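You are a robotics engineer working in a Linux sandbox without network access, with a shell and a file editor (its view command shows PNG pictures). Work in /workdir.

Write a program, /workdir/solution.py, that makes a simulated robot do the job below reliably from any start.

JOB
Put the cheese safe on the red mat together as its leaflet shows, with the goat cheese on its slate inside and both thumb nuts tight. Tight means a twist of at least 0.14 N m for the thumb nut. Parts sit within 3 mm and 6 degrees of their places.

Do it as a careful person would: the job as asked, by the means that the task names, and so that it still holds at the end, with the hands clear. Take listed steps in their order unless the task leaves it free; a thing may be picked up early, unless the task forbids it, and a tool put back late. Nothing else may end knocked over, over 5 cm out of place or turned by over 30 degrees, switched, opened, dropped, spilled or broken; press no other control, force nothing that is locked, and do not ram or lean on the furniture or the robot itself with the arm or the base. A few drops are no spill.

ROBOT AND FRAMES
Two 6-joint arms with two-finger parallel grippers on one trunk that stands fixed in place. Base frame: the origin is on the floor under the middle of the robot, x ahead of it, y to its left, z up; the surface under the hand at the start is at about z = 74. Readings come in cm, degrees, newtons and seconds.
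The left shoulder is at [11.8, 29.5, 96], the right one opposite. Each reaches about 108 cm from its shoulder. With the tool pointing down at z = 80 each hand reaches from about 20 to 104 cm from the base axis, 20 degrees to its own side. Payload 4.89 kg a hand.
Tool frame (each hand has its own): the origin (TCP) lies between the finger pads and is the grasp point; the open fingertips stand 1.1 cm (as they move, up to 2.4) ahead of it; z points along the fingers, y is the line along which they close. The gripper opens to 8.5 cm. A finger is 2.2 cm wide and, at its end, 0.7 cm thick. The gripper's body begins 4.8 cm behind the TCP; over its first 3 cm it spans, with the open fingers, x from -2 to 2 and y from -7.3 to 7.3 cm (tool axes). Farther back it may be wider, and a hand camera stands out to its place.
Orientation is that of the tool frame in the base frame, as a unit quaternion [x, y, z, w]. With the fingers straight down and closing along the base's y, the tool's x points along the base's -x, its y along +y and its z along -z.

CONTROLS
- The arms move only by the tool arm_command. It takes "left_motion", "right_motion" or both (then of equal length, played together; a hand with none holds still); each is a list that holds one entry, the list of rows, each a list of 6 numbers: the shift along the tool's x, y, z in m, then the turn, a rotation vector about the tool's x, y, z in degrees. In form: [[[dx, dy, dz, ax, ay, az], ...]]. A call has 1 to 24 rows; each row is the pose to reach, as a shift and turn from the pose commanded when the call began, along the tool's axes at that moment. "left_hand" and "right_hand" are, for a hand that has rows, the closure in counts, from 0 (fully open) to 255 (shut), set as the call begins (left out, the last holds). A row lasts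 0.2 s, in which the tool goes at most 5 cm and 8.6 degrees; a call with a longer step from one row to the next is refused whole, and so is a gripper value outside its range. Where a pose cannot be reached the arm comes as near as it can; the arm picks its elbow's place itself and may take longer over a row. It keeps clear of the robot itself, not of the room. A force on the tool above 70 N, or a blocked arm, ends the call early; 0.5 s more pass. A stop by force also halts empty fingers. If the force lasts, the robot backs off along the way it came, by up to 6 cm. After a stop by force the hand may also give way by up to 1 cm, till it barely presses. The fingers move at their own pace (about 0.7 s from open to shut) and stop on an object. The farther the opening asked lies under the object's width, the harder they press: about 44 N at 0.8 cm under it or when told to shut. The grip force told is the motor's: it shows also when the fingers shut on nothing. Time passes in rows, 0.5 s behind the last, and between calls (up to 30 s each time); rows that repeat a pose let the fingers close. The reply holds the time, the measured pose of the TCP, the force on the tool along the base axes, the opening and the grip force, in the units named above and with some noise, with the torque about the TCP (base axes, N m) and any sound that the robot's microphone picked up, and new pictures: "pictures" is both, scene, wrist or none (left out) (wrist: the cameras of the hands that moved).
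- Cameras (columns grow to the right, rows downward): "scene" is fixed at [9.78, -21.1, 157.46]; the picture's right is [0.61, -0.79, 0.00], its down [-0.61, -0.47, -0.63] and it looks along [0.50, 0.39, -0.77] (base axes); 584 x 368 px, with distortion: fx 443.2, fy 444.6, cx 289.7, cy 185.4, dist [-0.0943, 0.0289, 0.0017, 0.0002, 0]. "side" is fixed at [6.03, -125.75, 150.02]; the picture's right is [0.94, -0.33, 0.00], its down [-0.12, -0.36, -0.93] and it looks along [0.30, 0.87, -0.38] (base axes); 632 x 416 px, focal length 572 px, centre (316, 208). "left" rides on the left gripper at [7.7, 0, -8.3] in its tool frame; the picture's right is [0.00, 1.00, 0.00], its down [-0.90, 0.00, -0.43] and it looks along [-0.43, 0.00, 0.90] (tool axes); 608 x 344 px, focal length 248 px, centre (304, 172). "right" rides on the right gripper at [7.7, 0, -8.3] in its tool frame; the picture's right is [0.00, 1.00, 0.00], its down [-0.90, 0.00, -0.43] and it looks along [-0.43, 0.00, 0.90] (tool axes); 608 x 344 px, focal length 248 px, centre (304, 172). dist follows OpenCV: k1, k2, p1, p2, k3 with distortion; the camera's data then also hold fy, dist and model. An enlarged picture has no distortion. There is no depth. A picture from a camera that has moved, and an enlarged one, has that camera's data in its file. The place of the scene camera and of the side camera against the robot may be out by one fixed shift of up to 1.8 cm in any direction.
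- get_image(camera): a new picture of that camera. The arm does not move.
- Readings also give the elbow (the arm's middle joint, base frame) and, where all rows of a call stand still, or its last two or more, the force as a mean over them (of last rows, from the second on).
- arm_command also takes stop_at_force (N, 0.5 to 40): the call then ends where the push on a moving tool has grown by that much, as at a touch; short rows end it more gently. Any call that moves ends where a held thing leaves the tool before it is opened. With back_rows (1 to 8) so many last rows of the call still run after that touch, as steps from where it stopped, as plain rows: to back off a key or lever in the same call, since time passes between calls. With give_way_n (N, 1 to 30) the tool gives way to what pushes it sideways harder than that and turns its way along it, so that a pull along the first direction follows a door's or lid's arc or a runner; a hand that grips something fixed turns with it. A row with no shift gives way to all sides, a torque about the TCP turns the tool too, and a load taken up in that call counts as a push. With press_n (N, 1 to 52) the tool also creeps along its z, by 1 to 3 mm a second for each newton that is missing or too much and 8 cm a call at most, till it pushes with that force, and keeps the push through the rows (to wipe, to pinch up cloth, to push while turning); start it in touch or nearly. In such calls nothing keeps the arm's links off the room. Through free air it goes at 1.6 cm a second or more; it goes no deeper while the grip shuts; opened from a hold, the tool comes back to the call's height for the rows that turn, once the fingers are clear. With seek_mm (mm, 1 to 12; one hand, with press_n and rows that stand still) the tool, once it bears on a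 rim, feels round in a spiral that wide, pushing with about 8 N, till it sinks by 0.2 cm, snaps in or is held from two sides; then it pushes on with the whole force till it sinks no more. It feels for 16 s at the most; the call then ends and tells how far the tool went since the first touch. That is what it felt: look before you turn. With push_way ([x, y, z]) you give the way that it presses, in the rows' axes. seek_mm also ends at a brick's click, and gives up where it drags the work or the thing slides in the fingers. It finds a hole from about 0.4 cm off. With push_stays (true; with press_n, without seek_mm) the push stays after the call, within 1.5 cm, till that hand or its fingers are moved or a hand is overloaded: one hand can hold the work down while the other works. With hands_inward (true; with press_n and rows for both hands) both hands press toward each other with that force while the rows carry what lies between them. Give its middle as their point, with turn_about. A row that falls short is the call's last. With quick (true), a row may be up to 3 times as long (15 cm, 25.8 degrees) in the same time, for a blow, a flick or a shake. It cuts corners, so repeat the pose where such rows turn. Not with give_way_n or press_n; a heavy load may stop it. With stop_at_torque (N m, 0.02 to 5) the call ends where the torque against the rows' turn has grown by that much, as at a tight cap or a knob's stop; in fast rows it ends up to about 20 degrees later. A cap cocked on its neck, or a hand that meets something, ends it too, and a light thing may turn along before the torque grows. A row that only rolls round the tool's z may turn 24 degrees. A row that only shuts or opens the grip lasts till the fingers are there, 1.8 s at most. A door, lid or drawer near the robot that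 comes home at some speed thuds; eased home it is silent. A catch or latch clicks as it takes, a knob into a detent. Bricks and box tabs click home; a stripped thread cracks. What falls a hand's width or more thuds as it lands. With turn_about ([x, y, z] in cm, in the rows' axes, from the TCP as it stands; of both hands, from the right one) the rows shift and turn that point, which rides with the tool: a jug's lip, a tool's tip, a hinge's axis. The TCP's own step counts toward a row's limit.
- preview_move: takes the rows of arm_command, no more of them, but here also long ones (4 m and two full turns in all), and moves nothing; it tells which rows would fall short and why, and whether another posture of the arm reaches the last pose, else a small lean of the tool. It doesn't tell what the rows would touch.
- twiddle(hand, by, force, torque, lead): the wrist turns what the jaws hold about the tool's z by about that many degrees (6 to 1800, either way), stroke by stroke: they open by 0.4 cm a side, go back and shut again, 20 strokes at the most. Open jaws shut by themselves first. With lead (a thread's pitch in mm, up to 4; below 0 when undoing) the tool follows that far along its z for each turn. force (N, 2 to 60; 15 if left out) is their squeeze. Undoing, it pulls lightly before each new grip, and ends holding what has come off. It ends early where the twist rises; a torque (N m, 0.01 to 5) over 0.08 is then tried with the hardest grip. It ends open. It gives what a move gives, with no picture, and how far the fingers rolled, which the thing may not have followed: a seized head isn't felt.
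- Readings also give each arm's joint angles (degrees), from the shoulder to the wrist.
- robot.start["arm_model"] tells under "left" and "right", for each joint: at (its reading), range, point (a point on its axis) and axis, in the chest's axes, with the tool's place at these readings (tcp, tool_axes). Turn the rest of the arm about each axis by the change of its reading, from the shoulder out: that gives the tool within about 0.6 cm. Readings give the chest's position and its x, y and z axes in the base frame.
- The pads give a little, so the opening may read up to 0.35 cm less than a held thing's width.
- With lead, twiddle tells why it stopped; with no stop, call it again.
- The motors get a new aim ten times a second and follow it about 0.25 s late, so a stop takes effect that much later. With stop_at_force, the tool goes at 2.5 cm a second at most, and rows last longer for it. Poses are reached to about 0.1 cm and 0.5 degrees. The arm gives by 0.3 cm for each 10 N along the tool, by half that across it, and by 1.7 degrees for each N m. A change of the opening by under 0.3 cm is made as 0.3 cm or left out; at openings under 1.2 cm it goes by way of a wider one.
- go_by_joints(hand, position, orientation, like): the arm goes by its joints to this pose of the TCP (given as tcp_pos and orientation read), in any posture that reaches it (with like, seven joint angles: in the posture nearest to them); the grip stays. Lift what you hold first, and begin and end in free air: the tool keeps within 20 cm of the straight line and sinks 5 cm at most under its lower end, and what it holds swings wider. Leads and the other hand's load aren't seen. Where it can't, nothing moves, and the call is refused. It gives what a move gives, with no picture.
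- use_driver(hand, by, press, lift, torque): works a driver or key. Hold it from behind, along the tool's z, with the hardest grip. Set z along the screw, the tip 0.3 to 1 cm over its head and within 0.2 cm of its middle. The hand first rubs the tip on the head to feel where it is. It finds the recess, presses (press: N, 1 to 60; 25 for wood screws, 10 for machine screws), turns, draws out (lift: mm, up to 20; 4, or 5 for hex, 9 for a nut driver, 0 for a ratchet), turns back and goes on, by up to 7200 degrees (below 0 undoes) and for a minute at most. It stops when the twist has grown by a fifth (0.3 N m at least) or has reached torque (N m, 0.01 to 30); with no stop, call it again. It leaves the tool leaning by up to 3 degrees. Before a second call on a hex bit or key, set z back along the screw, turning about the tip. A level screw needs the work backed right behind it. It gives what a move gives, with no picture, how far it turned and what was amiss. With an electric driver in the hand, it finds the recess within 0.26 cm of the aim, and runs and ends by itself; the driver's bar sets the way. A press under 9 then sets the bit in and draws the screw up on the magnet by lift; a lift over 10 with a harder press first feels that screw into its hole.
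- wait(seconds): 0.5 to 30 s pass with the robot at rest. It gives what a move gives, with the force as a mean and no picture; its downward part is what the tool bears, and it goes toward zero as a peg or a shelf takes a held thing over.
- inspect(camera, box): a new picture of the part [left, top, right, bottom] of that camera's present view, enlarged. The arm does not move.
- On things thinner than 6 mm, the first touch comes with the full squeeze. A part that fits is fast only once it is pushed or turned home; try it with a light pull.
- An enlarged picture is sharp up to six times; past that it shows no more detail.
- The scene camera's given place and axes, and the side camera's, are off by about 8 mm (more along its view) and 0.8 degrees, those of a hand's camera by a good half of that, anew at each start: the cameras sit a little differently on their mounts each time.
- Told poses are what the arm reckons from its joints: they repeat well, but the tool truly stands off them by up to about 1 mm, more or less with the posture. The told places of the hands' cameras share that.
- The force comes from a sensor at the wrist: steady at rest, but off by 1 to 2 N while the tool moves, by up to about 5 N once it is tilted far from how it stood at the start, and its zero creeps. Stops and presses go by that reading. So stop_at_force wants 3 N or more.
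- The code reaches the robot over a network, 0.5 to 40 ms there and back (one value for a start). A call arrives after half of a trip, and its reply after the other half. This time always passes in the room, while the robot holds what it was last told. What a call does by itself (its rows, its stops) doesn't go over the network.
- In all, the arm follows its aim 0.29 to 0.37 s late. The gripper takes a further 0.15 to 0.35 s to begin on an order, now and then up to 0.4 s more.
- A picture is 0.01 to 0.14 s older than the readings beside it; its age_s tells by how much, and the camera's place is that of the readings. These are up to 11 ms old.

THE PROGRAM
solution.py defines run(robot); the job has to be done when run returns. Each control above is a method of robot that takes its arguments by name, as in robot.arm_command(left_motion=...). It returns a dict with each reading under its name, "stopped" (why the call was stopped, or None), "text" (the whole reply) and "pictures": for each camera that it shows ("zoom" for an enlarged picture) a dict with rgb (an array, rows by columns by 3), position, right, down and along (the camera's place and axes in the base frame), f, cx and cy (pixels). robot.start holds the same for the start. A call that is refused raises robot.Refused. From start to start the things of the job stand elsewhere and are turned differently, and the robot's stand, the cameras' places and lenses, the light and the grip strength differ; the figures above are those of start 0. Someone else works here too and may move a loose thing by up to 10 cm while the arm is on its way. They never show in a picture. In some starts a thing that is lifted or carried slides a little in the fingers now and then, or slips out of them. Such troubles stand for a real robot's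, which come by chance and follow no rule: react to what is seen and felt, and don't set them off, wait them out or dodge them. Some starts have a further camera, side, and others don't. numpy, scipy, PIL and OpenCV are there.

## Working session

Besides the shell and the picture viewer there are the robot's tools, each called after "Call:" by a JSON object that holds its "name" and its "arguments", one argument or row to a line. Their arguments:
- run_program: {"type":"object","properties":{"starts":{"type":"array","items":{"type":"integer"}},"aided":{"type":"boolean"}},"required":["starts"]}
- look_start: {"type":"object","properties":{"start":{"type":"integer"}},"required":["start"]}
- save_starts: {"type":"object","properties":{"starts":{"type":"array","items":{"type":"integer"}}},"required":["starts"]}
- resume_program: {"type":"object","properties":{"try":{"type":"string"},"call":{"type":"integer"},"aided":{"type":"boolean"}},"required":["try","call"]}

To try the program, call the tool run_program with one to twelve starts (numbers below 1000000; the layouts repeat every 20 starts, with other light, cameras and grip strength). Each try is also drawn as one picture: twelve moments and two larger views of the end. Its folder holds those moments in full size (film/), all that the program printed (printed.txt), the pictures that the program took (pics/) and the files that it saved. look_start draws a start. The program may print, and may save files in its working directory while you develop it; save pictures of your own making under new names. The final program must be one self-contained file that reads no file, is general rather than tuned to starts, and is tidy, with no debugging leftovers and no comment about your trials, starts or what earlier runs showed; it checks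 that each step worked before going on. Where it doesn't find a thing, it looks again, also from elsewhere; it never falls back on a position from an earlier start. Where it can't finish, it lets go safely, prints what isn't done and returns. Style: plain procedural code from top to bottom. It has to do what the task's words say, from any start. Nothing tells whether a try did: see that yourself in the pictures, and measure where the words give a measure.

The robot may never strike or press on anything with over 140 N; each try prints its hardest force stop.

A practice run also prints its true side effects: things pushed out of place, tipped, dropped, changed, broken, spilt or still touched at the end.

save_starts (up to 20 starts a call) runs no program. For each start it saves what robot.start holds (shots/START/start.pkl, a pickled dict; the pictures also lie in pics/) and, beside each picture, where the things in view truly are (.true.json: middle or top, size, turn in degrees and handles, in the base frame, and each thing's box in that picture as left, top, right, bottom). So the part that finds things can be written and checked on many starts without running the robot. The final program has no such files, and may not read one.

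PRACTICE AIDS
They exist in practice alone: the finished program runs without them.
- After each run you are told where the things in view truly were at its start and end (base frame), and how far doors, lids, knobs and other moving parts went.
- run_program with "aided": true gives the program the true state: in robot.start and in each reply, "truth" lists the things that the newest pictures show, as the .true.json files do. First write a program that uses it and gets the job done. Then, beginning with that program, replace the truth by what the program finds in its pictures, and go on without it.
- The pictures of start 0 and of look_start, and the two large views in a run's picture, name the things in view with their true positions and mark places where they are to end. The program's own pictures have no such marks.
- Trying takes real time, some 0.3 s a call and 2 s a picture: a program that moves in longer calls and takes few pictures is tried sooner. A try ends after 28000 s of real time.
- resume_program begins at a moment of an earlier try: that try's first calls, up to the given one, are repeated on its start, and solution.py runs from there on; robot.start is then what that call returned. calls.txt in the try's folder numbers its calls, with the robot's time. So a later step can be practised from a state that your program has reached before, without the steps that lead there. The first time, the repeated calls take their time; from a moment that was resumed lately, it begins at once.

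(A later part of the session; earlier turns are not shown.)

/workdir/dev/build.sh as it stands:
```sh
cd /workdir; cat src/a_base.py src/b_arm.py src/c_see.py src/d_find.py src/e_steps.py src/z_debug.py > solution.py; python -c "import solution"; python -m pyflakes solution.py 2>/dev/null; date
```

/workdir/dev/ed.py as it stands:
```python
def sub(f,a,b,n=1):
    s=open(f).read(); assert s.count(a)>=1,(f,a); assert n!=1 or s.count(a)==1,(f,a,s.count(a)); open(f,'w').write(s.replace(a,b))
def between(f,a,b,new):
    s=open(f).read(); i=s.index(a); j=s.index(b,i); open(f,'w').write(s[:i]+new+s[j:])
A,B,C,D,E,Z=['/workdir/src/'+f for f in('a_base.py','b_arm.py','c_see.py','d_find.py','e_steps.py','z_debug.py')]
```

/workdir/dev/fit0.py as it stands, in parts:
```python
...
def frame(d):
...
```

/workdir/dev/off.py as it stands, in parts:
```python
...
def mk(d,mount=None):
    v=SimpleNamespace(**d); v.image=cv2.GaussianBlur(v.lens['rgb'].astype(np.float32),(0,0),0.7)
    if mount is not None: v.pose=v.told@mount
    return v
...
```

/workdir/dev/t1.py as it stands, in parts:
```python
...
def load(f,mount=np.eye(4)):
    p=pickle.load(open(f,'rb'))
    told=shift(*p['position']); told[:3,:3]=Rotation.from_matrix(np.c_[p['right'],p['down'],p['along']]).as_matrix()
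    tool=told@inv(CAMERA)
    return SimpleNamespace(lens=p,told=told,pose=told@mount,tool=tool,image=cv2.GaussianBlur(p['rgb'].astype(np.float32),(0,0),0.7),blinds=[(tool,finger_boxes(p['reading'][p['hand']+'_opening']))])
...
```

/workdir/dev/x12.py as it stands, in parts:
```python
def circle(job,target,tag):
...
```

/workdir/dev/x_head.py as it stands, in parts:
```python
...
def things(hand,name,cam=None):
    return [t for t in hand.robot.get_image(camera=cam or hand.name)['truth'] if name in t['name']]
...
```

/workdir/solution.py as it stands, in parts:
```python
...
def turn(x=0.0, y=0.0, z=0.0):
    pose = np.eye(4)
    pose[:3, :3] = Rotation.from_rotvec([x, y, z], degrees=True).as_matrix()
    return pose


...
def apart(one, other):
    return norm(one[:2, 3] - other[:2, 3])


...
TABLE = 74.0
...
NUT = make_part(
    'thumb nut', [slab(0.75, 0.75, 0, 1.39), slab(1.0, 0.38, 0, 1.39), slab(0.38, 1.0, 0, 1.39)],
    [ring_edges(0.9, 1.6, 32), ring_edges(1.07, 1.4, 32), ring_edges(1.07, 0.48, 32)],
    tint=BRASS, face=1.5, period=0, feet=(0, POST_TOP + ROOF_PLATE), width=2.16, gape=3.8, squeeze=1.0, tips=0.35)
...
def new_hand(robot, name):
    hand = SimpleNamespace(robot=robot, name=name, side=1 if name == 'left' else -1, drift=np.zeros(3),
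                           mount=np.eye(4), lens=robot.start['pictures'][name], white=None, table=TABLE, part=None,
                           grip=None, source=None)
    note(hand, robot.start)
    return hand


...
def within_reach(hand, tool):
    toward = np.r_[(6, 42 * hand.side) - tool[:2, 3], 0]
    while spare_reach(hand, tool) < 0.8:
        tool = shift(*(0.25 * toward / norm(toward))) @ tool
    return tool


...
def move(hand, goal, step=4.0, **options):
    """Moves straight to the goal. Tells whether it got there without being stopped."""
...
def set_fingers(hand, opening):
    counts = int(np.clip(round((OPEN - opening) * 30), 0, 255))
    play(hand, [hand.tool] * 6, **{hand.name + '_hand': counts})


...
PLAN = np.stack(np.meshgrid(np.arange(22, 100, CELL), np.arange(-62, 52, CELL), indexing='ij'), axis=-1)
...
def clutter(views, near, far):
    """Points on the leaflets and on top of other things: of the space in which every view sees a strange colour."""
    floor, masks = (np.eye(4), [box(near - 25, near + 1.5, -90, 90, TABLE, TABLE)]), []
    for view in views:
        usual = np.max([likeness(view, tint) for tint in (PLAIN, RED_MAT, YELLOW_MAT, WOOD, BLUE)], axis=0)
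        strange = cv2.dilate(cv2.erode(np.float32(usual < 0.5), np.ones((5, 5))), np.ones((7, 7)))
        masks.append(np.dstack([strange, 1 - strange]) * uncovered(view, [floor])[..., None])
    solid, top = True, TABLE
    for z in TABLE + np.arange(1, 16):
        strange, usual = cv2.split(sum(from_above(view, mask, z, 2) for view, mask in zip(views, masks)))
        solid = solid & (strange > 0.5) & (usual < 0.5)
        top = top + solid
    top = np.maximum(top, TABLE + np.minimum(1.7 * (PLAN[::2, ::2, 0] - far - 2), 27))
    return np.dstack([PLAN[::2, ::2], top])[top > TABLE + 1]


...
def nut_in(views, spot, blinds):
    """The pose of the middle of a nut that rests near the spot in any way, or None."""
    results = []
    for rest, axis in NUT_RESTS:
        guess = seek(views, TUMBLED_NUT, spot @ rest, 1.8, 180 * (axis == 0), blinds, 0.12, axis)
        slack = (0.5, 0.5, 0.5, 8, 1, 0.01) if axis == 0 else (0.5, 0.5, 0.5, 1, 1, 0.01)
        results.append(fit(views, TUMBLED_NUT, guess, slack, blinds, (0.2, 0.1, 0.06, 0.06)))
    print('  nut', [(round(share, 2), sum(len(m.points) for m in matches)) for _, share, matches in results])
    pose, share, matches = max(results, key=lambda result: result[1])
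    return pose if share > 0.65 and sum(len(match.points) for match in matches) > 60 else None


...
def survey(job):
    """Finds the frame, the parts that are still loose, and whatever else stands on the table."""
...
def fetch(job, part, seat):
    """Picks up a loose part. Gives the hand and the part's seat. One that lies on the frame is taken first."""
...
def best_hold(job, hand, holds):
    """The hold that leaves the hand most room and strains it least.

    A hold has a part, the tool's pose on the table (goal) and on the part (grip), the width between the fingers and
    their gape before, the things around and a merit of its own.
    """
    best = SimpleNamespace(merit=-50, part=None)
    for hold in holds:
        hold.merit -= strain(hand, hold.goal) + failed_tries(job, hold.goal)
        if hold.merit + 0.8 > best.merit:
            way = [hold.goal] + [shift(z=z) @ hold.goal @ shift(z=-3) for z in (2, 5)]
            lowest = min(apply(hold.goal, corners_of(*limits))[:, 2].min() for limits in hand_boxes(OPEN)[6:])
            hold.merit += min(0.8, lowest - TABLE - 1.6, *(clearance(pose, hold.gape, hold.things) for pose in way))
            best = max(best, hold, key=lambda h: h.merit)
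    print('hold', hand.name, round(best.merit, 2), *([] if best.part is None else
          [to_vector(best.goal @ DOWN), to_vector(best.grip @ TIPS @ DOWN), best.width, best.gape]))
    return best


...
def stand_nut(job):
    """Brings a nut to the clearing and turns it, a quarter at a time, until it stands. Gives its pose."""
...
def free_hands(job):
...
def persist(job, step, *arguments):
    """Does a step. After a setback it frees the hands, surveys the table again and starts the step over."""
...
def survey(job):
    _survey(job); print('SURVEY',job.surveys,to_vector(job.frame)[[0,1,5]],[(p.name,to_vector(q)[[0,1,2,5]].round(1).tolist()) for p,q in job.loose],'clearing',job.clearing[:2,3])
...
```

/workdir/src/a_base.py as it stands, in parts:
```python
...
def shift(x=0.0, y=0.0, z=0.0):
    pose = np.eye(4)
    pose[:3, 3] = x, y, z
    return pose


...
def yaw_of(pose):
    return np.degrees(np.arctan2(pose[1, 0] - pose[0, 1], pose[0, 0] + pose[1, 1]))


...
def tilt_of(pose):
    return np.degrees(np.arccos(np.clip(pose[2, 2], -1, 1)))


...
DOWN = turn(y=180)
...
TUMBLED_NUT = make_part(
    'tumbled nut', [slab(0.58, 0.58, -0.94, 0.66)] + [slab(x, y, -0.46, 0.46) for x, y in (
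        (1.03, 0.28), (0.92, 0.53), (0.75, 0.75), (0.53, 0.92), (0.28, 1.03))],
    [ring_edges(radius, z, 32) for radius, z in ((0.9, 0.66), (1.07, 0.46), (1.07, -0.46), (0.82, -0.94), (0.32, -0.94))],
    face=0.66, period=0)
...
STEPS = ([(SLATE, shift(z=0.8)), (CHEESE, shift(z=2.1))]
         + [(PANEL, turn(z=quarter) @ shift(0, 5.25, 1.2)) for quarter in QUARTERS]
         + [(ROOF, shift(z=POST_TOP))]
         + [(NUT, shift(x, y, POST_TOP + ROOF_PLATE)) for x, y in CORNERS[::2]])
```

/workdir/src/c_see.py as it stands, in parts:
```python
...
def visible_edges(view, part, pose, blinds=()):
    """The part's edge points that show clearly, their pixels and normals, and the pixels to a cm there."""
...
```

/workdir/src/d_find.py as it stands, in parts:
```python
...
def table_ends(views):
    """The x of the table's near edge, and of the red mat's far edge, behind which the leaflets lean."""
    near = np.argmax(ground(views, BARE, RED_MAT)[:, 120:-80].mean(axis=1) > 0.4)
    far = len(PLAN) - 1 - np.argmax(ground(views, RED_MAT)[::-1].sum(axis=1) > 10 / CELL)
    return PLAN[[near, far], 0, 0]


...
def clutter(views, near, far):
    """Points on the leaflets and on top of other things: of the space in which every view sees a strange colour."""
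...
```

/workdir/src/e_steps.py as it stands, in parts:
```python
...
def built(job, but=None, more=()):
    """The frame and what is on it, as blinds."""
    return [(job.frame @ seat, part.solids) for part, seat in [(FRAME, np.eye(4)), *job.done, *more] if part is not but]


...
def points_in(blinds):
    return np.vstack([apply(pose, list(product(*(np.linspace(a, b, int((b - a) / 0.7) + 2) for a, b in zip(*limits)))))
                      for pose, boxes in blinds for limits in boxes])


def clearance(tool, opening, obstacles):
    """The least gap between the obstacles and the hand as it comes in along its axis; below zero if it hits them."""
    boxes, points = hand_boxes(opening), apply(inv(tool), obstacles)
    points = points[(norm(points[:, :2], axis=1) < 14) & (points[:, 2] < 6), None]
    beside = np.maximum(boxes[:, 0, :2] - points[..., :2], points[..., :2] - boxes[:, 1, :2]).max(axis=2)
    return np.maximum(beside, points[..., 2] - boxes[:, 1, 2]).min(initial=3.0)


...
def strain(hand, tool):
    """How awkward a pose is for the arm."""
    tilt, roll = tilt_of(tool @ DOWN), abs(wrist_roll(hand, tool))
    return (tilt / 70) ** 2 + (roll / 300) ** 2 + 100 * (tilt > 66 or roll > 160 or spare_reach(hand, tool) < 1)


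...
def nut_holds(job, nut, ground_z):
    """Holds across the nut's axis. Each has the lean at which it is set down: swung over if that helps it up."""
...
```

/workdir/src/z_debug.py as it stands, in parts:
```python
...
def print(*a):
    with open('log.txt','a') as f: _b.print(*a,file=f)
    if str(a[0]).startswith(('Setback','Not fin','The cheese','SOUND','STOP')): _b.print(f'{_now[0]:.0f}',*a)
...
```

```bash
cd /workdir; cat > dev/p7.py <<'EOF'
exec(open('/workdir/dev/off.py').read()); exec(open('/workdir/src/e_steps.py').read())
vs,F,n=pickle.load(open('/workdir/runs/057_start104/survey6.pkl','rb')); vs=[mk(d) for d in vs]
near,far=table_ends(vs)
job=SimpleNamespace(frame=F,done=list(STEPS[:n]),loose=[],misses=[],clutter=clutter(vs,near,far))
hand=SimpleNamespace(side=1,name='left')
_,spot,_,nut=pickle.load(open('/workdir/runs/057_start104/nut1.pkl','rb'))
H=nut_holds(job,nut,74.); R=[]
B=points_in(built(job)); W=H[0].things[:-len(B)]
for h in H:
    way=[h.goal]+[shift(z=z)@h.goal@shift(z=-3) for z in(2,5)]
    R.append((round(min(clearance(p,h.gape,h.things) for p in way),2),round(min(clearance(p,h.gape,B) for p in way),2),round(min(clearance(p,h.gape,W) for p in way),2),round(strain(hand,h.goal),2),round(tilt_of(h.goal@DOWN)),h.after,round(yaw_of(h.goal@DOWN))))
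for r in sorted(R)[::-1][:16]: print(*r)
EOF
python dev/p7.py
```

```text
-0.17 0.77 -0.17 0.0 0 0 -38
-0.4 -0.4 -0.08 0.04 0 0 37
-0.43 0.93 -0.43 0.13 0 0 -128
-0.43 0.93 -0.43 0.06 0 0 52
-0.5 0.76 -0.5 0.24 0 0 127
-0.5 0.76 -0.5 0.01 0 0 -53
-0.51 -0.51 0.24 0.0 0 0 -23
-0.54 0.93 -0.54 100.29 0 0 142
-0.68 1.16 -0.68 0.17 0 0 -143
-0.76 -0.76 0.98 0.01 0 0 7
-0.76 -0.76 0.35 0.02 0 0 22
-0.86 -0.86 -0.35 0.67 50 50 112
-0.86 -0.86 -0.35 0.67 50 -40 112
-0.88 -0.2 -0.88 0.1 0 0 -113
-0.88 -0.2 -0.88 0.08 0 0 67
-0.88 -0.48 -0.88 0.26 25 25 97
```

```bash
cd /workdir; cat > /tmp/e1.py <<'EOF'
exec(open('dev/ed.py').read())
sub(E,"""            hold.merit += min(0.8, lowest - TABLE - 1.6, *(clearance(pose, hold.gape, hold.things) for pose in way))
""","""            room = min(lowest - TABLE - 1.6, *(clearance(pose, hold.gape, hold.things) for pose in way))
            hold.merit += min(0.8, room, 4 * room)
""")
sub(D,"np.minimum(1.7 * (PLAN[::2, ::2, 0] - far - 2), 27)","np.minimum(1.85 * (PLAN[::2, ::2, 0] - far - 2.5), 27)")
sub(D,"[(round(share, 2), sum","[(round(float(share), 2), sum")
EOF
python /tmp/e1.py; cat > dev/x17.py <<'EOF'

# experiment: the program lets a nut fall several times and stands it up again
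def run(robot):
    job = SimpleNamespace(hands=[new_hand(robot, name) for name in ('left', 'right')], frame=None, loose=None,
                          clutter=None, clearing=None, panel_spots=[], nut_spots=[], upset=set(), done=[], misses=[],
                          surveys=0, setbacks=0)
    persist(job, find_frame); persist(job, survey)
    rng=np.random.default_rng(int(abs(job.hands[0].mount[0,3])*1e6))
    P=[q for p,q in job.loose if p is NUT]; sources=[q.copy() for q in P]
    for k in range(4):
        try:
            hand,seat=fetch(job,NUT,STEPS[7][1])
            src=sources[k%2]; s=rng.uniform(0,0.7)*(rng.random()<0.5)
            xy=src[:2,3]*(1-s)+s*(job.frame@STEPS[7+k%2][1])[:2,3]
            move(hand,within_reach(hand,shift(*xy,rng.uniform(90,97.5))@turn(z=rng.uniform(-40,40))@turn(y=rng.uniform(-30,30))@DOWN))
            hand.part=None; set_fingers(hand,3.0); robot.wait(seconds=3); print('Setback: (test) drop',k,hand.tool[:3,3])
            free_hands(job)
        except Setback as e: print('Setback: pick',e); free_hands(job)
        for j in range(3):
            try:
                survey(job)
                job.nut_spots.sort(key=lambda q: apart(q,sources[1-k%2])<1)
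                pose=stand_nut(job); job.loose.append((NUT,pose)); _b.print('stands',pose[:2,3]); break
            except Setback as e: print('Setback:',e); free_hands(job)
        free_hands(job)
EOF
sh dev/build.sh; cat dev/x17.py >> solution.py; python -c "import solution"
```

```text
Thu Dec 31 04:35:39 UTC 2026
```

Call:
{"name": "run_program", "arguments": {
  "starts": [106,107,108,109]
}}

```text
start 106: the program ran to its end; ended at 990 s after 459 calls; force stops 0; side effects: cs nut1 on the floor; picture: runs/058_start106/film.png
truly, at the start (base frame, cm): cheese safe frame middle [51.8, -6.4, 79.7], turned -81.0 degrees; cheese slate middle [69.9, -24.5, 74.6], turned 33.0 degrees; goat cheese box middle [68.2, -2.0, 75.4], turned -160.0 degrees; gauze panel middle [55.1, 12.8, 78.7], turned -89.0 degrees; gauze panel middle [59.3, 12.9, 78.7], turned -89.0 degrees; gauze panel middle [63.5, 13.0, 78.7], turned -89.0 degrees; gauze panel middle [67.7, 13.1, 78.7], turned -89.0 degrees; cheese safe roof middle [53.1, -26.4, 75.6], turned 64.0 degrees; thumb nut middle [68.1, -9.5, 74.8], turned 148.0 degrees; thumb nut middle [39.4, -4.6, 74.8], turned -119.0 degrees; small valve middle [57.0, 30.0, 77.7], turned -40.0 degrees; small valve middle [51.0, 30.0, 77.7], turned -125.0 degrees; control knob middle [57.5, 23.7, 74.9], turned -130.0 degrees; transformer cover middle [68.0, 28.5, 76.3], turned -90.0 degrees; panel holder middle [61.4, 12.9, 74.8], turned -89.0 degrees; control knob middle [51.0, 23.7, 74.9], turned -30.0 degrees
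truly, at the end (base frame, cm): cheese safe frame middle [51.8, -6.4, 79.7], turned -81.0 degrees; cheese slate middle [69.9, -24.5, 74.6], turned 33.0 degrees; goat cheese box middle [68.2, -2.0, 75.4], turned -160.0 degrees; gauze panel middle [55.1, 12.8, 78.7], turned -89.0 degrees; gauze panel middle [59.3, 12.9, 78.7], turned -89.0 degrees; gauze panel middle [63.5, 13.0, 78.7], turned -89.0 degrees; gauze panel middle [67.7, 13.1, 78.7], turned -89.0 degrees; cheese safe roof middle [53.1, -26.4, 75.6], turned 64.0 degrees; thumb nut middle [78.5, -8.6, 75.1], turned -56.0 degrees; thumb nut middle [35.2, 2.3, 0.8], turned 75.0 degrees; grinding cone middle [52.0, -45.0, 74.9], turned -90.0 degrees; valve amplifier middle [57.5, 45.0, 78.3], turned -90.0 degrees; grinder spindle middle [57.0, -55.0, 80.7], turned -90.0 degrees; grinder spring middle [54.0, -38.5, 75.0], turned -90.0 degrees; grinding ring middle [52.0, -65.0, 74.9], turned -90.0 degrees; grinder body middle [64.0, -43.5, 78.3], turned -90.0 degrees
156 SOUND 155.5 thud
156 STOP 155.5 stopped in row 11 (right hand): the held thing left the tool; the commanded pose is now the measured one [68.07, -9.51, 97.27]
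156 Setback: pick the thumb nut slipped out of the fingers
stands [39.32 -4.62]
337 SOUND 336.8 thud
337 Setback: (test) drop 1 [39.31 -4.54 93.13]
stands [39.28 -4.56]
440 SOUND 439.9 thud
440 Setback: (test) drop 2 [ 61.37 -10.43  93.23]
stands [71.01 -8.73]
542 SOUND 541.9 thud, thud, thud
542 Setback: (test) drop 3 [39.19 -4.51 92.58]
694 Setback: no thumb nut could be stood up
839 Setback: no thumb nut could be stood up
985 Setback: no thumb nut could be stood up

start 107: the program ran to its end; ended at 972 s after 414 calls; force stops 0; side effects: none; picture: runs/058_start107/film.png
truly, at the start (base frame, cm): cheese safe frame middle [59.4, -1.7, 79.7], turned 164.0 degrees; cheese slate middle [64.8, -20.0, 74.6], turned 76.0 degrees; goat cheese box middle [72.2, -9.8, 75.4], turned -44.0 degrees; gauze panel middle [48.5, 16.4, 78.7], turned -75.0 degrees; gauze panel middle [52.5, 17.5, 78.7], turned -75.0 degrees; gauze panel middle [56.6, 18.6, 78.7], turned -75.0 degrees; gauze panel middle [60.6, 19.8, 78.7], turned -75.0 degrees; cheese safe roof middle [43.7, -20.7, 75.6], turned 23.0 degrees; thumb nut middle [47.8, 3.7, 74.8], turned 90.0 degrees; thumb nut middle [39.6, 22.8, 74.8], turned -21.0 degrees; transformer cover middle [68.0, 33.5, 76.3], turned -90.0 degrees; small valve middle [57.0, 35.0, 77.7], turned -40.0 degrees; grinder body middle [64.0, -38.5, 78.3], turned -90.0 degrees; small valve middle [51.0, 35.0, 77.7], turned -125.0 degrees; control knob middle [57.5, 28.7, 74.9], turned -130.0 degrees; short valve holder middle [54.0, 35.0, 74.8], turned -90.0 degrees
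truly, at the end (base frame, cm): cheese safe frame middle [59.4, -1.7, 79.7], turned 164.0 degrees; cheese slate middle [64.8, -20.0, 74.6], turned 76.0 degrees; goat cheese box middle [72.2, -9.8, 75.4], turned -44.0 degrees; gauze panel middle [49.2, 16.6, 78.7], turned -74.0 degrees; gauze panel middle [52.7, 17.6, 78.7], turned -74.0 degrees; gauze panel middle [56.8, 18.7, 78.7], turned -74.0 degrees; gauze panel middle [60.8, 19.9, 78.7], turned -74.0 degrees; cheese safe roof middle [43.7, -20.7, 75.6], turned 23.0 degrees; thumb nut middle [50.4, 10.0, 75.1], turned 103.0 degrees; thumb nut middle [41.5, 4.5, 74.8], turned -144.0 degrees; small valve middle [51.0, 35.0, 77.7], turned -125.0 degrees; grinding cone middle [52.0, -40.0, 74.9], turned -90.0 degrees; valve amplifier middle [57.5, 50.0, 78.3], turned -90.0 degrees; grinder spindle middle [57.0, -50.0, 80.7], turned -90.0 degrees; grinding ring middle [52.0, -60.0, 74.9], turned -90.0 degrees; small valve middle [57.0, 35.0, 77.7], turned -40.0 degrees
166 SOUND 166.3 thud
166 Setback: (test) drop 0 [48.47  2.18 90.52]
262 Setback: the hand met something on its way to the thumb nut
374 Setback: the hand met something on its way to the thumb nut
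468 Setback: the hand met something on its way to the thumb nut
475 Setback: pick no thumb nut is to be seen
stands [39.55 22.75]
562 STOP 562.0 stopped in row 5 (left hand): the held thing left the tool; the commanded pose is now the measured one [39.55, 22.78, 87.92]
562 Setback: pick the thumb nut slipped out of the fingers
stands [39.73  1.6 ]
802 SOUND 801.9 thud
802 STOP 801.9 stopped in row 4 (right hand): the held thing left the tool; the commanded pose is now the measured one [39.65, 10.71, 95.92]
802 Setback: pick the thumb nut slipped out of the fingers
897 STOP 897.3 stopped in row 4 (left hand): the held thing left the tool; the commanded pose is now the measured one [39.47, 2.08, 80.83]
897 Setback: the thumb nut slipped out of the fingers
stands [41.44  4.38]

start 108: the program ran to its end; ended at 1796 s after 802 calls; force stops 0; side effects: none; picture: runs/058_start108/film.png
truly, at the start (base frame, cm): cheese safe frame middle [63.4, -4.3, 79.7], turned -84.0 degrees; cheese slate middle [73.9, -29.6, 74.6], turned -85.0 degrees; goat cheese box middle [78.1, -7.7, 75.4], turned 12.0 degrees; gauze panel middle [48.4, 11.1, 78.7], turned -82.0 degrees; gauze panel middle [52.6, 11.7, 78.7], turned -82.0 degrees; gauze panel middle [56.8, 12.2, 78.7], turned -82.0 degrees; gauze panel middle [60.9, 12.8, 78.7], turned -82.0 degrees; cheese safe roof middle [55.2, -26.8, 75.6], turned 165.0 degrees; thumb nut middle [76.2, -20.7, 74.8], turned 52.0 degrees; thumb nut middle [73.9, 1.0, 74.8], turned 98.0 degrees; small valve middle [56.0, 30.0, 77.7], turned -125.0 degrees; grinder body middle [69.0, -43.5, 78.3], turned -90.0 degrees; panel holder middle [54.7, 12.0, 74.8], turned -82.0 degrees; control knob middle [56.0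, 23.7, 74.9], turned -30.0 degrees; small valve middle [62.0, 30.0, 77.7], turned -40.0 degrees; control knob middle [62.5, 23.7, 74.9], turned -130.0 degrees
truly, at the end (base frame, cm): cheese safe frame middle [51.1, -8.1, 79.7], turned -39.0 degrees; cheese slate middle [73.9, -29.6, 74.6], turned -85.0 degrees; goat cheese box middle [78.1, -7.7, 75.4], turned 12.0 degrees; gauze panel middle [48.4, 11.1, 78.7], turned -82.0 degrees; gauze panel middle [52.6, 11.7, 78.7], turned -82.0 degrees; gauze panel middle [56.8, 12.2, 78.7], turned -82.0 degrees; gauze panel middle [60.9, 12.8, 78.7], turned -82.0 degrees; cheese safe roof middle [55.2, -26.8, 75.6], turned 165.0 degrees; thumb nut middle [53.0, -23.1, 76.0], turned -62.0 degrees; thumb nut middle [69.2, -1.8, 75.1], turned -149.0 degrees; grinding cone middle [57.0, -45.0, 74.9], turned -90.0 degrees; small valve middle [56.0, 30.0, 77.7], turned -125.0 degrees; valve amplifier middle [62.5, 45.0, 78.3], turned -90.0 degrees; grinder spring middle [59.0, -38.5, 75.0], turned -90.0 degrees; grinder spindle middle [62.0, -55.0, 80.7], turned -90.0 degrees; grinding ring middle [57.0, -65.0, 74.9], turned -90.0 degrees
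162 SOUND 162.5 thud
162 Setback: (test) drop 0 [ 73.88 -16.72  91.54]
stands [39.09 -2.54]
430 SOUND 430.3 thud
430 Setback: (test) drop 1 [71.12  0.9  95.45]
585 Setback: no thumb nut could be stood up
735 Setback: no thumb nut could be stood up
886 Setback: no thumb nut could be stood up
892 Setback: pick no thumb nut is to be seen
1035 Setback: no thumb nut could be stood up
1186 Setback: no thumb nut could be stood up
1336 Setback: no thumb nut could be stood up
1341 Setback: pick no thumb nut is to be seen
1487 Setback: no thumb nut could be stood up
1638 Setback: no thumb nut could be stood up
1790 Setback: no thumb nut could be stood up

start 109: the program ran to its end; ended at 955 s after 435 calls; force stops 0; side effects: none; picture: runs/058_start109/film.png
truly, at the start (base frame, cm): cheese safe frame middle [57.1, 3.2, 79.7], turned -99.0 degrees; cheese slate middle [71.7, 7.8, 74.6], turned -144.0 degrees; goat cheese box middle [68.1, -10.2, 75.4], turned 3.0 degrees; gauze panel middle [56.9, 21.0, 78.7], turned -86.0 degrees; gauze panel middle [61.1, 21.3, 78.7], turned -86.0 degrees; gauze panel middle [65.3, 21.6, 78.7], turned -86.0 degrees; gauze panel middle [69.5, 22.0, 78.7], turned -86.0 degrees; cheese safe roof middle [38.0, -11.5, 75.6], turned -168.0 degrees; thumb nut middle [48.3, 17.0, 74.8], turned -1.0 degrees; thumb nut middle [62.6, -16.2, 74.8], turned -119.0 degrees; small valve middle [57.0, 40.0, 77.7], turned -40.0 degrees; small valve middle [51.0, 40.0, 77.7], turned -125.0 degrees; valve amplifier middle [57.5, 55.0, 78.3], turned -90.0 degrees; transformer cover middle [68.0, 38.5, 76.3], turned -90.0 degrees; short valve holder middle [54.0, 40.0, 74.8], turned -90.0 degrees; control knob middle [57.5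, 33.7, 74.9], turned -130.0 degrees
truly, at the end (base frame, cm): cheese safe frame middle [57.1, 3.2, 79.7], turned -99.0 degrees; cheese slate middle [71.7, 7.8, 74.6], turned -144.0 degrees; goat cheese box middle [68.1, -10.2, 75.4], turned 3.0 degrees; gauze panel middle [56.9, 21.0, 78.7], turned -86.0 degrees; gauze panel middle [61.1, 21.3, 78.8], turned -86.0 degrees; gauze panel middle [65.3, 21.7, 78.7], turned -86.0 degrees; gauze panel middle [69.5, 22.0, 78.7], turned -86.0 degrees; cheese safe roof middle [38.0, -11.6, 75.6], turned -168.0 degrees; thumb nut middle [62.1, 14.9, 75.1], turned -90.0 degrees; thumb nut middle [44.8, -8.8, 75.2], turned -61.0 degrees; small valve middle [51.0, 40.0, 77.7], turned -125.0 degrees; grinding ring middle [52.0, -55.0, 74.9], turned -90.0 degrees; small valve middle [57.0, 40.0, 77.7], turned -40.0 degrees; grinder spindle middle [57.0, -45.0, 80.7], turned -90.0 degrees; valve amplifier middle [57.5, 55.0, 78.3], turned -90.0 degrees; short valve holder middle [54.0, 40.0, 74.8], turned -90.0 degrees
159 SOUND 159.4 thud
159 Setback: (test) drop 0 [61.96 -7.71 96.08]
stands [48.28 17.04]
344 SOUND 344.3 thud
344 Setback: (test) drop 1 [48.3  17.03 96.59]
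stands [27.84 18.43]
481 STOP 481.0 stopped in row 6 (right hand): the held thing left the tool; the commanded pose is now the measured one [27.88, 18.36, 78.22]
481 Setback: pick the thumb nut slipped out of the fingers
stands [27.92 18.36]
580 SOUND 580.4 thud
580 STOP 580.4 stopped in row 9 (right hand): the held thing left the tool; the commanded pose is now the measured one [48.31, 17.08, 94.47]
580 Setback: pick the thumb nut slipped out of the fingers
654 Setback: the left hand was stopped on its way
798 Setback: the left hand was stopped on its way
949 Setback: no thumb nut could be stood up
```

```bash
cd /workdir; for s in 106 107 108 109; do echo == $s; grep "^NUT\|^hold\|^  nut\|^Setb" runs/058_start$s/log.txt | sed 's/array//g; s/  */ /g' | awk '/^hold/{print $1,$2,$3; next} {print}' | tr '\n' ' ' | sed 's/Setback/\nS/g' | cut -c1-900; done
```

```text
== 106

S: pick the thumb nut slipped out of the fingers  nut [(0.46, 356), (0.45, 472), (0.47, 438)] NUT 1 t=212 [78.25 -8. 74.04] None  nut [(0.29, 354), (0.18, 463), (0.3, 445)] NUT 2 t=234 [ 53. -26.5 74.04] None  nut [(0.44, 358), (0.5, 469), (0.48, 429)] NUT 3 t=255 [ 53.75 -38.5 74.04] None  nut [(0.05, 354), (0.07, 467), (0.12, 460)] NUT 4 t=277 [ 46.25 -34.5 74.04] None  nut [(0.88, 356), (0.5, 476), (0.44, 447)] NUT 5 t=298 [39.25 -4.5 74.04] (([39.32, -4.62, 74.96]), ([-0., 0., 1.])) hold right 1.99 
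S: (test) drop 1 [39.31 -4.54 93.13]  nut [(0.87, 356), (0.48, 476), (0.42, 446)] NUT 6 t=401 [39.25 -4.5 74.04] (([39.28, -4.56, 74.95]), ([-0. , 0.01, 1. ])) hold right 2.0 
S: (test) drop 2 [ 61.37 -10.43 93.23]  nut [(0.89, 364), (0.49, 472), (0.43, 441)] NUT 7 t=503 [71. -8.75 74.04] (([71.01, -8.73, 74.94]), ([0.01, 0. , 1. ])) hold right 2.0 
S: (test) drop 3 [39.19 -4.51 92.58]  nut [(0.49, 357), (0.43, 470), (0.47, 441)] NUT 8 t=606 [78.5 -8.75 74.04] None  nut [(0.05, 354), (0.07, 468), (0.11, 449)] NUT 9 t=628 [ 46.25 -34.25 74.04] None  nut [(0.45, 356), (0.49, 468), (0.51, 416)] NUT 10 t=650 [ 53.75 -38. 74.04] None  nut [(0.32, 355), (0.32, 464), (0.28, 446)] NUT 11 t=672 [54. 31. 74.] None  nut [(0.04, 354), (0.07, 468), (0.12, 463)] NUT 12 t=694 [ 73.25 -34.25 74.04] None 
S: no thumb nut could be stood up  nut [(0.27, 354), (0.22, 462), (0.26, 443)] NUT 13 t=752 [ 53.25 -26.5 74.04] None  nut [(0.49, 356), (0.45, 471), (0.51, 441)] NUT 14 t=773 [78.25 -8. 74.04] None  nut [(0.05, 355), (0.07, 468), (0.1, 454)] NUT 15 t=795 [ 46.25 -34.5 74.04] None  nut [(0.05, 354), (0.04, 467), (0.12, 444)] NUT 16 t=817 [ 72.5 -34.5 74.04] None  nut [(0.43, 357), (0.52, 468), (0.49, 418)] NUT 17 t=839 [ 53.5 -38.25 74.04] None 
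S: no thumb nut could be stood up  nut [(0.48, 357), (0.46, 471), (0.51, 439)] NUT 18 t=898 [78. -8.5 74.04] None  nut [(0.31, 354), (0.22, 465), (0.25, 442)] NUT 19 t=920 [ 53. -27.25 74.04] None  nut [(0.05, 354), (0.08, 466), (0.16, 444)] NUT 20 t=942 [ 46.5 -33.75 74.04] None  nut [(0.44, 359), (0.51, 469), (0.49, 447)] NUT 21 t=964 [ 54. -37.5 74.04] None  nut [(0.14, 354), (0.19, 466), (0.22, 439)] NUT 22 t=985 [ 57.5 -33.75 74.04] None 
S: no thumb nut could be stood up 
== 107

S: (test) drop 0 [48.47 2.18 90.52]  nut [(0.3, 359), (0.33, 468), (0.7, 446)] NUT 1 t=233 [50.5 9.75 73.99] (([50.17, 9.88, 75.18]), ([-0.97, -0.23, 0. ])) hold left -1.94 
S: the hand met something on its way to the thumb nut  nut [(0.2, 358), (0.22, 468), (0.17, 479)] NUT 2 t=321 [ 43.75 -21.75 74.03] None  nut [(0.34, 361), (0.37, 468), (0.71, 446)] NUT 3 t=346 [50.5 9.75 73.99] (([50.16, 9.9 , 75.1 ]), ([-0.98, -0.22, 0.01])) hold left -1.89 
S: the hand met something on its way to the thumb nut  nut [(0.33, 360), (0.36, 468), (0.67, 446)] NUT 4 t=433 [50.5 10. 73.99] (([50.16, 9.88, 75.08]), ([-0.98, -0.21, 0.01])) hold left -0.27 
S: the hand met something on its way to the thumb nut 
S: pick no thumb nut is to be seen  nut [(0.88, 354), (0.51, 467), (0.38, 439)] NUT 5 t=531 [39.5 22.75 73.99] (([39.55, 22.75, 74.91]), ([0. , 0.01, 1. ])) hold left 2.0 
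S: pick the thumb nut slipped out of the fingers  nut [(0.58, 354), (0.92, 468), (0.35, 446)] NUT 6 t=624 [42. 24.25 73.99] (([41.98, 24.46, 74.62]), ([-0., -0., -1.])) hold left 0.25  nut [(0.49, 360), (0.42, 474), (0.74, 444)] NUT 7 t=699 [39.75 1.75 73.99] (([40.06, 1.79, 75.15]), ([-0.02, -1. , 0.02])) hold left 1.47  nut [(0.88, 356), (0.49, 473), (0.36, 441)] NUT 8 t=767 [39.75 1.75 73.99] (([39.73, 1.6 , 74.89]), ([ 0., -0., 1.])) hold left 2.0 
S: pick the thumb nut slipped out of the fingers  nut [(0.41, 357), (0.41, 476), (0.81, 441)] NUT 9 t=865 [40.5 3.25 73.99] (([40.35, 3.12, 75.12]), ([-0.65, -0.76, 0. ])) hold left 1.43 
S: the thumb nut slipped out of the fingers  nut [(0.86, 357), (0.48, 476), (0.39, 436)] NUT 10 t=967 [41.5 4.25 73.99] (([41.44, 4.38, 74.89]), ([0., 0., 1.])) hold left 2.0 
== 108

S: (test) drop 0 [ 73.88 -16.72 91.54]  nut [(0.36, 356), (0.3, 468), (0.3, 446)] NUT 1 t=228 [ 52.75 -23.25 74.05] None  nut [(0.2, 355), (0.17, 464), (0.2, 445)] NUT 2 t=250 [ 55.25 -27. 74.05] None  nut [(0.36, 353), (0.45, 464), (0.36, 442)] NUT 3 t=273 [ 59. -38.5 74.05] None  nut [(0.04, 355), (0.07, 468), (0.14, 444)] NUT 4 t=295 [ 78.5 -34.75 74.05] None  nut [(0.83, 361), (0.45, 469), (0.36, 439)] NUT 5 t=318 [73.75 1. 74.02] (([73.78, 0.99, 74.9 ]), ([ 0., -0., 1.])) hold left 1.87  nut [(0.84, 360), (0.51, 473), (0.33, 436)] NUT 6 t=390 [39. -2.25 74.05] (([39.09, -2.54, 74.99]), ([-0., -0., 1.])) hold right 2.0 
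S: (test) drop 1 [71.12 0.9 95.45]  nut [(0.34, 355), (0.31, 467), (0.32, 446)] NUT 7 t=497 [ 52.75 -23.5 74.05] None  nut [(0.19, 354), (0.17, 466), (0.15, 479)] NUT 8 t=519 [ 55. -28. 74.05] None  nut [(0.12, 355), (0.08, 468), (0.13, 438)] NUT 9 t=541 [ 51.75 -34. 74.05] None  nut [(0.35, 357), (0.44, 466), (0.35, 415)] NUT 10 t=563 [ 59. -37.25 74.05] None  nut [(0.28, 359), (0.22, 470), (0.35, 444)] NUT 11 t=585 [ 51. -15. 74.05] None 
S: no thumb nut could be stood up  nut [(0.32, 355), (0.29, 467), (0.32, 446)] NUT 12 t=647 [ 53. -23.25 74.05] None  nut [(0.35, 355), (0.46, 469), (0.34, 415)] NUT 13 t=669 [ 59.5 -37.75 74.05] None  nut [(0.04, 353), (0.07, 464), (0.08, 415)] NUT 14 t=691 [ 77.5 -34.5 74.05] None  nut [(0.11, 355), (0.07, 468), (0.17, 448)] NUT 15 t=713 [ 51.25 -34.25 74.05] None  nut [(0.2, 354), (0.17, 464), (0.14, 482)] NUT 16 t=735 [ 55.5 -27.75 74.05] None 
S: no thumb nut could be stood up  nut [(0.32, 352), (0.29, 467), (0.31, 445)] NUT 17 t=798 [ 53. -23.25 74.05] None  nut [(0.18, 354), (0.18, 465), (0.14, 480)] NUT 18 t=820 [ 55.5 -27.75 74.05] None  nut [(0.13, 355), (0.06, 467), (0.15, 445)] NUT 19 t=842 [ 51.25 -34.5 74.05] None  nut [(0.05, 354), (0.07, 463), (0.08, 418)] NUT 20 t=864 [ 77.5 -34.5 74.05] None  nut [(0.36, 354), (0.45, 467), (0.38, 417)] NUT 21 t=886 [ 59.25 -37.75 74.05] None 
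S: no thumb nut could be stood up 
S: pick no thumb nut is to be seen  nut [(0.33, 354), (0.29, 467), (0.31, 446)] NUT 22 t=946 [ 53. -23.25 74.05] None  nut [(0.21, 355), (0.15, 464), (0.15, 416)] NUT 23 t=969 [ 55.5 -27. 74.05] None  nut [(0.34, 355), (0.43, 466), (0.37, 427)] NUT 24 t=991 [ 59. -38.5 74.05] None  nut [(0.12, 354), (0.08, 468), (0.09, 443)] NUT 25 t=1013 [ 51.25 -34.75 74.05] None  nut [(0.05, 355), (0.07, 466), (0.07, 415)] NUT 26 t=1035 [ 77.25 -34.75 74.05] None 
S: no thumb nut could be stood up  nut [(0.34, 354), (0.25, 468), (0.33, 446)] NUT 27 t=1097 [ 52.75 -23.5 74.05] None  nut [(0.21, 354), (0.19, 464), (0.15, 480)] NUT 28 t=1119 [ 55.25 -27.75 74.05] None  nut [(0.34, 358), (0.43, 467), (0.4, 413)] NUT 29 t=1142 [ 58.75 -37.25 74.05] None  nut [(0.04, 353), (0.08, 464), (0.12, 450)] NUT 30 t=1164 [ 78. -34.25 74.05] None  nut [(0.12, 355), (0.07, 464), (0.15, 435)] NUT 31 t=1186 [ 51.75 -34. 74.05] None 
S: no thumb nut could be stood up  nut [(0.33, 355), (0.26, 468), (0.29, 446)] NUT 32 t=1247 [ 52.75 -23.25 74.05] None  nut [(0.11, 355), (0.08, 466), (0.17, 447)] NUT 33 t=1270 [ 51.25 -34.25 74.05] None  nut [(0.04, 354), (0.07, 464), (0.14, 445)] NUT 34 t=1292 [ 77.75 -34.5 74.05] None  nut [(0.2, 355), (0.17, 462), (0.15, 480)] NUT 35 t=1314 [ 55.5 -27.5 74.05] None  nut [(0.33, 355), (0.47, 468), (0.38, 446)] NUT 36 t=1336 [ 59.5 -37.75 74.05] None 
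S: no thumb nut could be stood up 
S: pick no thumb nut is to be seen  nut [(0.32, 352), (0.28, 468), (0.33, 446)] NUT 37 t=1398 [ 53. -23.25 74.05] None  nut [(0.2, 354), (0.18, 464), (0.15, 480)] NUT 38 t=1420 [ 55.5 -27.5 74.05] None  nut [(0.04, 353), (0.07, 465), (0.14, 445)] NUT 39 t=1443 [ 77.75 -34.5 74.05] None  nut [(0.11, 355), (0.08, 468), (0.11, 416)] NUT 40 t=1465 [ 51.25 -34.5 74.05] None  nut [(0.31, 355), (0.44, 468), (0.4, 414)] NUT 41 t=1487 [ 58.75 -38.5 74.05] None 
S: no thumb nut could be stood up  nut [(0.33, 352), (0.28, 468), (0.29, 446)] NUT 42 t=1548 [ 53. -23.25 74.05] None  nut [(0.2, 356), (0.17, 464), (0.17, 445)] NUT 43 t=1570 [ 55.25 -27. 74.05] None  nut [(0.33, 355), (0.45, 466), (0.38, 433)] NUT 44 t=1593 [ 58.75 -38.5 74.05] None  nut [(0.13, 355), (0.07, 468), (0.12, 472)] NUT 45 t=1615 [ 51. -34.75 74.05] None  nut [(0.22, 354), (0.17, 464), (0.22, 444)] NUT 46 t=1638 [58.5 31.25 74.02] None 
S: no thumb nut could be stood up  nut [(0.3, 355), (0.25, 468), (0.29, 445)] NUT 47 t=1702 [ 52.75 -23.5 74.05] None  nut [(0.2, 353), (0.19, 464), (0.16, 479)] NUT 48 t=1724 [ 55.25 -27.75 74.05] None  nut [(0.12, 355), (0.08, 464), (0.16, 438)] NUT 49 t=1746 [ 51.75 -34. 74.05] None  nut [(0.35, 360), (0.23, 470), (0.33, 444)] NUT 50 t=1768 [ 51. -15. 74.05] None  nut [(0.31, 355), (0.43, 467), (0.39, 416)] NUT 51 t=1790 [ 58.75 -37.25 74.05] None 
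S: no thumb nut could be stood up 
== 109

S: (test) drop 0 [61.96 -7.71 96.08]  nut [(0.33, 354), (0.4, 460), (0.38, 417)] NUT 1 t=221 [ 54.25 -28.5 74.05] None  nut [(0.4, 363), (0.37, 481), (0.38, 437)] NUT 2 t=242 [44.75 -9. 74.05] None  nut [(0.22, 359), (0.16, 476), (0.21, 422)] NUT 3 t=265 [ 52.25 -55. 74.05] None  nut [(0.21, 361), (0.17, 479), (0.18, 446)] NUT 4 t=285 [ 37.75 -11. 74.05] None  nut [(0.87, 362), (0.47, 472), (0.36, 439)] NUT 5 t=310 [48.25 16.75 74. ] (([48.28, 17.04, 74.91]), ([0.01, 0. , 1. ])) hold left 2.0 
S: (test) drop 1 [48.3 17.03 96.59]  nut [(0.43, 364), (0.38, 481), (0.39, 440)] NUT 6 t=406 [44.75 -8.75 74.05] None  nut [(0.22, 364), (0.15, 482), (0.21, 445)] NUT 7 t=428 [ 38. -11.75 74.05] None  nut [(0.85, 360), (0.49, 472), (0.41, 441)] NUT 8 t=452 [27.75 18.25 74. ] (([27.84, 18.43, 74.92]), ([0.01, 0. , 1. ])) hold left 2.0 
S: pick the thumb nut slipped out of the fingers  nut [(0.92, 360), (0.51, 471), (0.41, 442)] NUT 9 t=546 [28. 18.25 74. ] (([27.92, 18.36, 74.91]), ([ 0., -0., 1.])) hold left 2.0 
S: pick the thumb nut slipped out of the fingers  nut [(0.27, 361), (0.33, 471), (0.69, 442)] NUT 10 t=640 [62.25 15. 74. ] (([62.26, 14.95, 75.15]), ([1. , 0.01, 0. ])) hold left -5.31 
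S: the left hand was stopped on its way  nut [(0.43, 363), (0.38, 481), (0.4, 436)] NUT 11 t=715 [44.75 -9. 74.05] None  nut [(0.33, 354), (0.44, 462), (0.39, 415)] NUT 12 t=737 [ 54.25 -28.5 74.05] None  nut [(0.23, 358), (0.16, 476), (0.23, 436)] NUT 13 t=760 [ 52.25 -55. 74.05] None  nut [(0.31, 360), (0.33, 472), (0.7, 442)] NUT 14 t=783 [62.25 15. 74. ] (([62.28, 14.95, 75.12]), ([1. , 0. , 0.01])) hold left -5.01 
S: the left hand was stopped on its way  nut [(0.4, 364), (0.38, 482), (0.38, 436)] NUT 15 t=860 [44.75 -8.75 74.05] None  nut [(0.2, 364), (0.18, 481), (0.19, 445)] NUT 16 t=882 [ 38. -11.75 74.05] None  nut [(0.05, 356), (0.07, 466), (0.12, 445)] NUT 17 t=904 [ 72.75 -24.25 74.05] None  nut [(0.31, 361), (0.31, 472), (0.65, 442)] NUT 18 t=928 [62.25 15. 74. ] None  nut [(0.23, 357), (0.18, 471), (0.2, 446)] NUT 19 t=949 [54. 41. 74.] None 
S: no thumb nut could be stood up 
```

```bash
cd /workdir; grep "^SURVEY\|^Setback: (\|^set down\|^STOP\|^hold" runs/058_start108/log.txt | cut -c1-150 | head -12; echo; for s in 104 105 106 107 109; do for d in runs/0[0-4]*_start$s; do echo $d $(grep -c "left the tool" $d/log.txt $d/printed.txt 2>/dev/null | tr '\n' ' '); done; done; diff <(sed -n '/^def pick\|^def close_on/,/^$/p' dev/src_039/e_steps.py) <(sed -n '/^def close_on/,/^$/p' src/e_steps.py)
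cat > dev/p8.py <<'EOF'
exec(open('/workdir/dev/off.py').read())
rows=[]
for f in sys.argv[1:]:
    vs,spot,bl,r=pickle.load(open(f,'rb')); ims=[]
    for d in vs:
        v=mk(d); im=v.lens['rgb'][:,:,::-1].copy()
        if r is not None:
            for p in visible_edges(v,TUMBLED_NUT,r,bl)[1]: cv2.circle(im,(int(p[0]),int(p[1])),1,(0,255,0),-1)
        ims.append(im[42:302,154:454])
    rows.append(np.hstack(ims))
cv2.imwrite('/tmp/a.jpg',np.vstack(rows))
EOF
python dev/p8.py runs/058_start106/nut1.pkl runs/058_start107/nut1.pkl runs/058_start108/nut1.pkl runs/058_start109/nut2.pkl
```

```text
SURVEY 2 [ 63.48  -4.5  -83.88] [('slate', [73.8, -29.8, 74.0, 4.6]), ('cheese', [78.0, -7.8, 74.0, 0.0]), ('panel', [56.8, 12.2, 74.5, 97.6]), ('pane
Setback: (test) drop 0 [ 73.88 -16.72  91.54]
SURVEY 3 [ 63.49  -4.52 -83.93] [('slate', [74.0, -29.8, 74.0, 4.6]), ('cheese', [78.0, -7.8, 74.0, 0.0]), ('panel', [61.0, 12.8, 74.5, 97.6]), ('pane
hold left 1.87 [ 74.51   0.77  76.81   3.57  24.83 -16.08] [ -0.25   0.07   0.65   3.45  24.68 -16.11] 2.16 3.8
set down 13.951566271170492 [ 39.    -1.49  76.89 -19.61  19.61  88.44]
hold right 2.0 [39.09 -2.54 76.79  0.   -0.   28.18] [-0.   -0.    0.31 -0.27  0.08 28.18] 2.16 3.8
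Setback: (test) drop 1 [71.12  0.9  95.45]
SURVEY 4 [ 63.49  -4.52 -83.93] [('slate', [73.8, -29.5, 74.0, 4.6]), ('cheese', [78.0, -7.8, 74.0, 0.0]), ('panel', [48.5, 11.2, 74.5, 97.6]), ('pane
SURVEY 5 [ 63.49  -4.52 -83.93] [('slate', [73.8, -29.8, 74.0, 4.6]), ('cheese', [78.0, -7.8, 74.0, 0.0]), ('panel', [56.8, 12.2, 74.5, 97.6]), ('pane
SURVEY 6 [ 63.49  -4.52 -83.93] [('slate', [73.8, -29.8, 74.0, 4.6]), ('cheese', [78.0, -7.8, 74.0, 0.0]), ('panel', [56.8, 12.2, 74.5, 97.6]), ('pane
SURVEY 7 [ 63.49  -4.52 -83.93] [('slate', [74.0, -29.8, 74.0, 4.6]), ('cheese', [78.0, -7.8, 74.0, 0.0]), ('panel', [61.0, 12.8, 74.5, 97.6]), ('pane
SURVEY 8 [ 63.49  -4.52 -83.93] [('slate', [73.8, -29.8, 74.0, 4.6]), ('cheese', [78.0, -8.0, 74.0, 0.0]), ('panel', [61.0, 12.8, 74.5, 97.6]), ('pane

runs/015_start104 runs/015_start104/printed.txt:0
runs/015_start105 runs/015_start105/printed.txt:0
runs/015_start106 runs/015_start106/printed.txt:0
runs/015_start107 runs/015_start107/printed.txt:0
runs/015_start109 runs/015_start109/printed.txt:0
1,2c1
< def pick(job, hand, part, pose, lean):
<     reach_for(job, hand, part, pose, lean)
---
> def close_on(hand, part, grip, width, gape):
4,5c3,4
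<     if abs(hand.opening - part.width) > 0.2:
<         set_fingers(hand, part.gape)
---
>     if abs(hand.opening - width) > 0.2:
>         set_fingers(hand, gape)
7c6
<     hand.part, hand.grip = part, inv(grip_of(part, 0, lean))
---
>     hand.part, hand.grip = part, inv(grip)
9d7
<     rise(hand)
```

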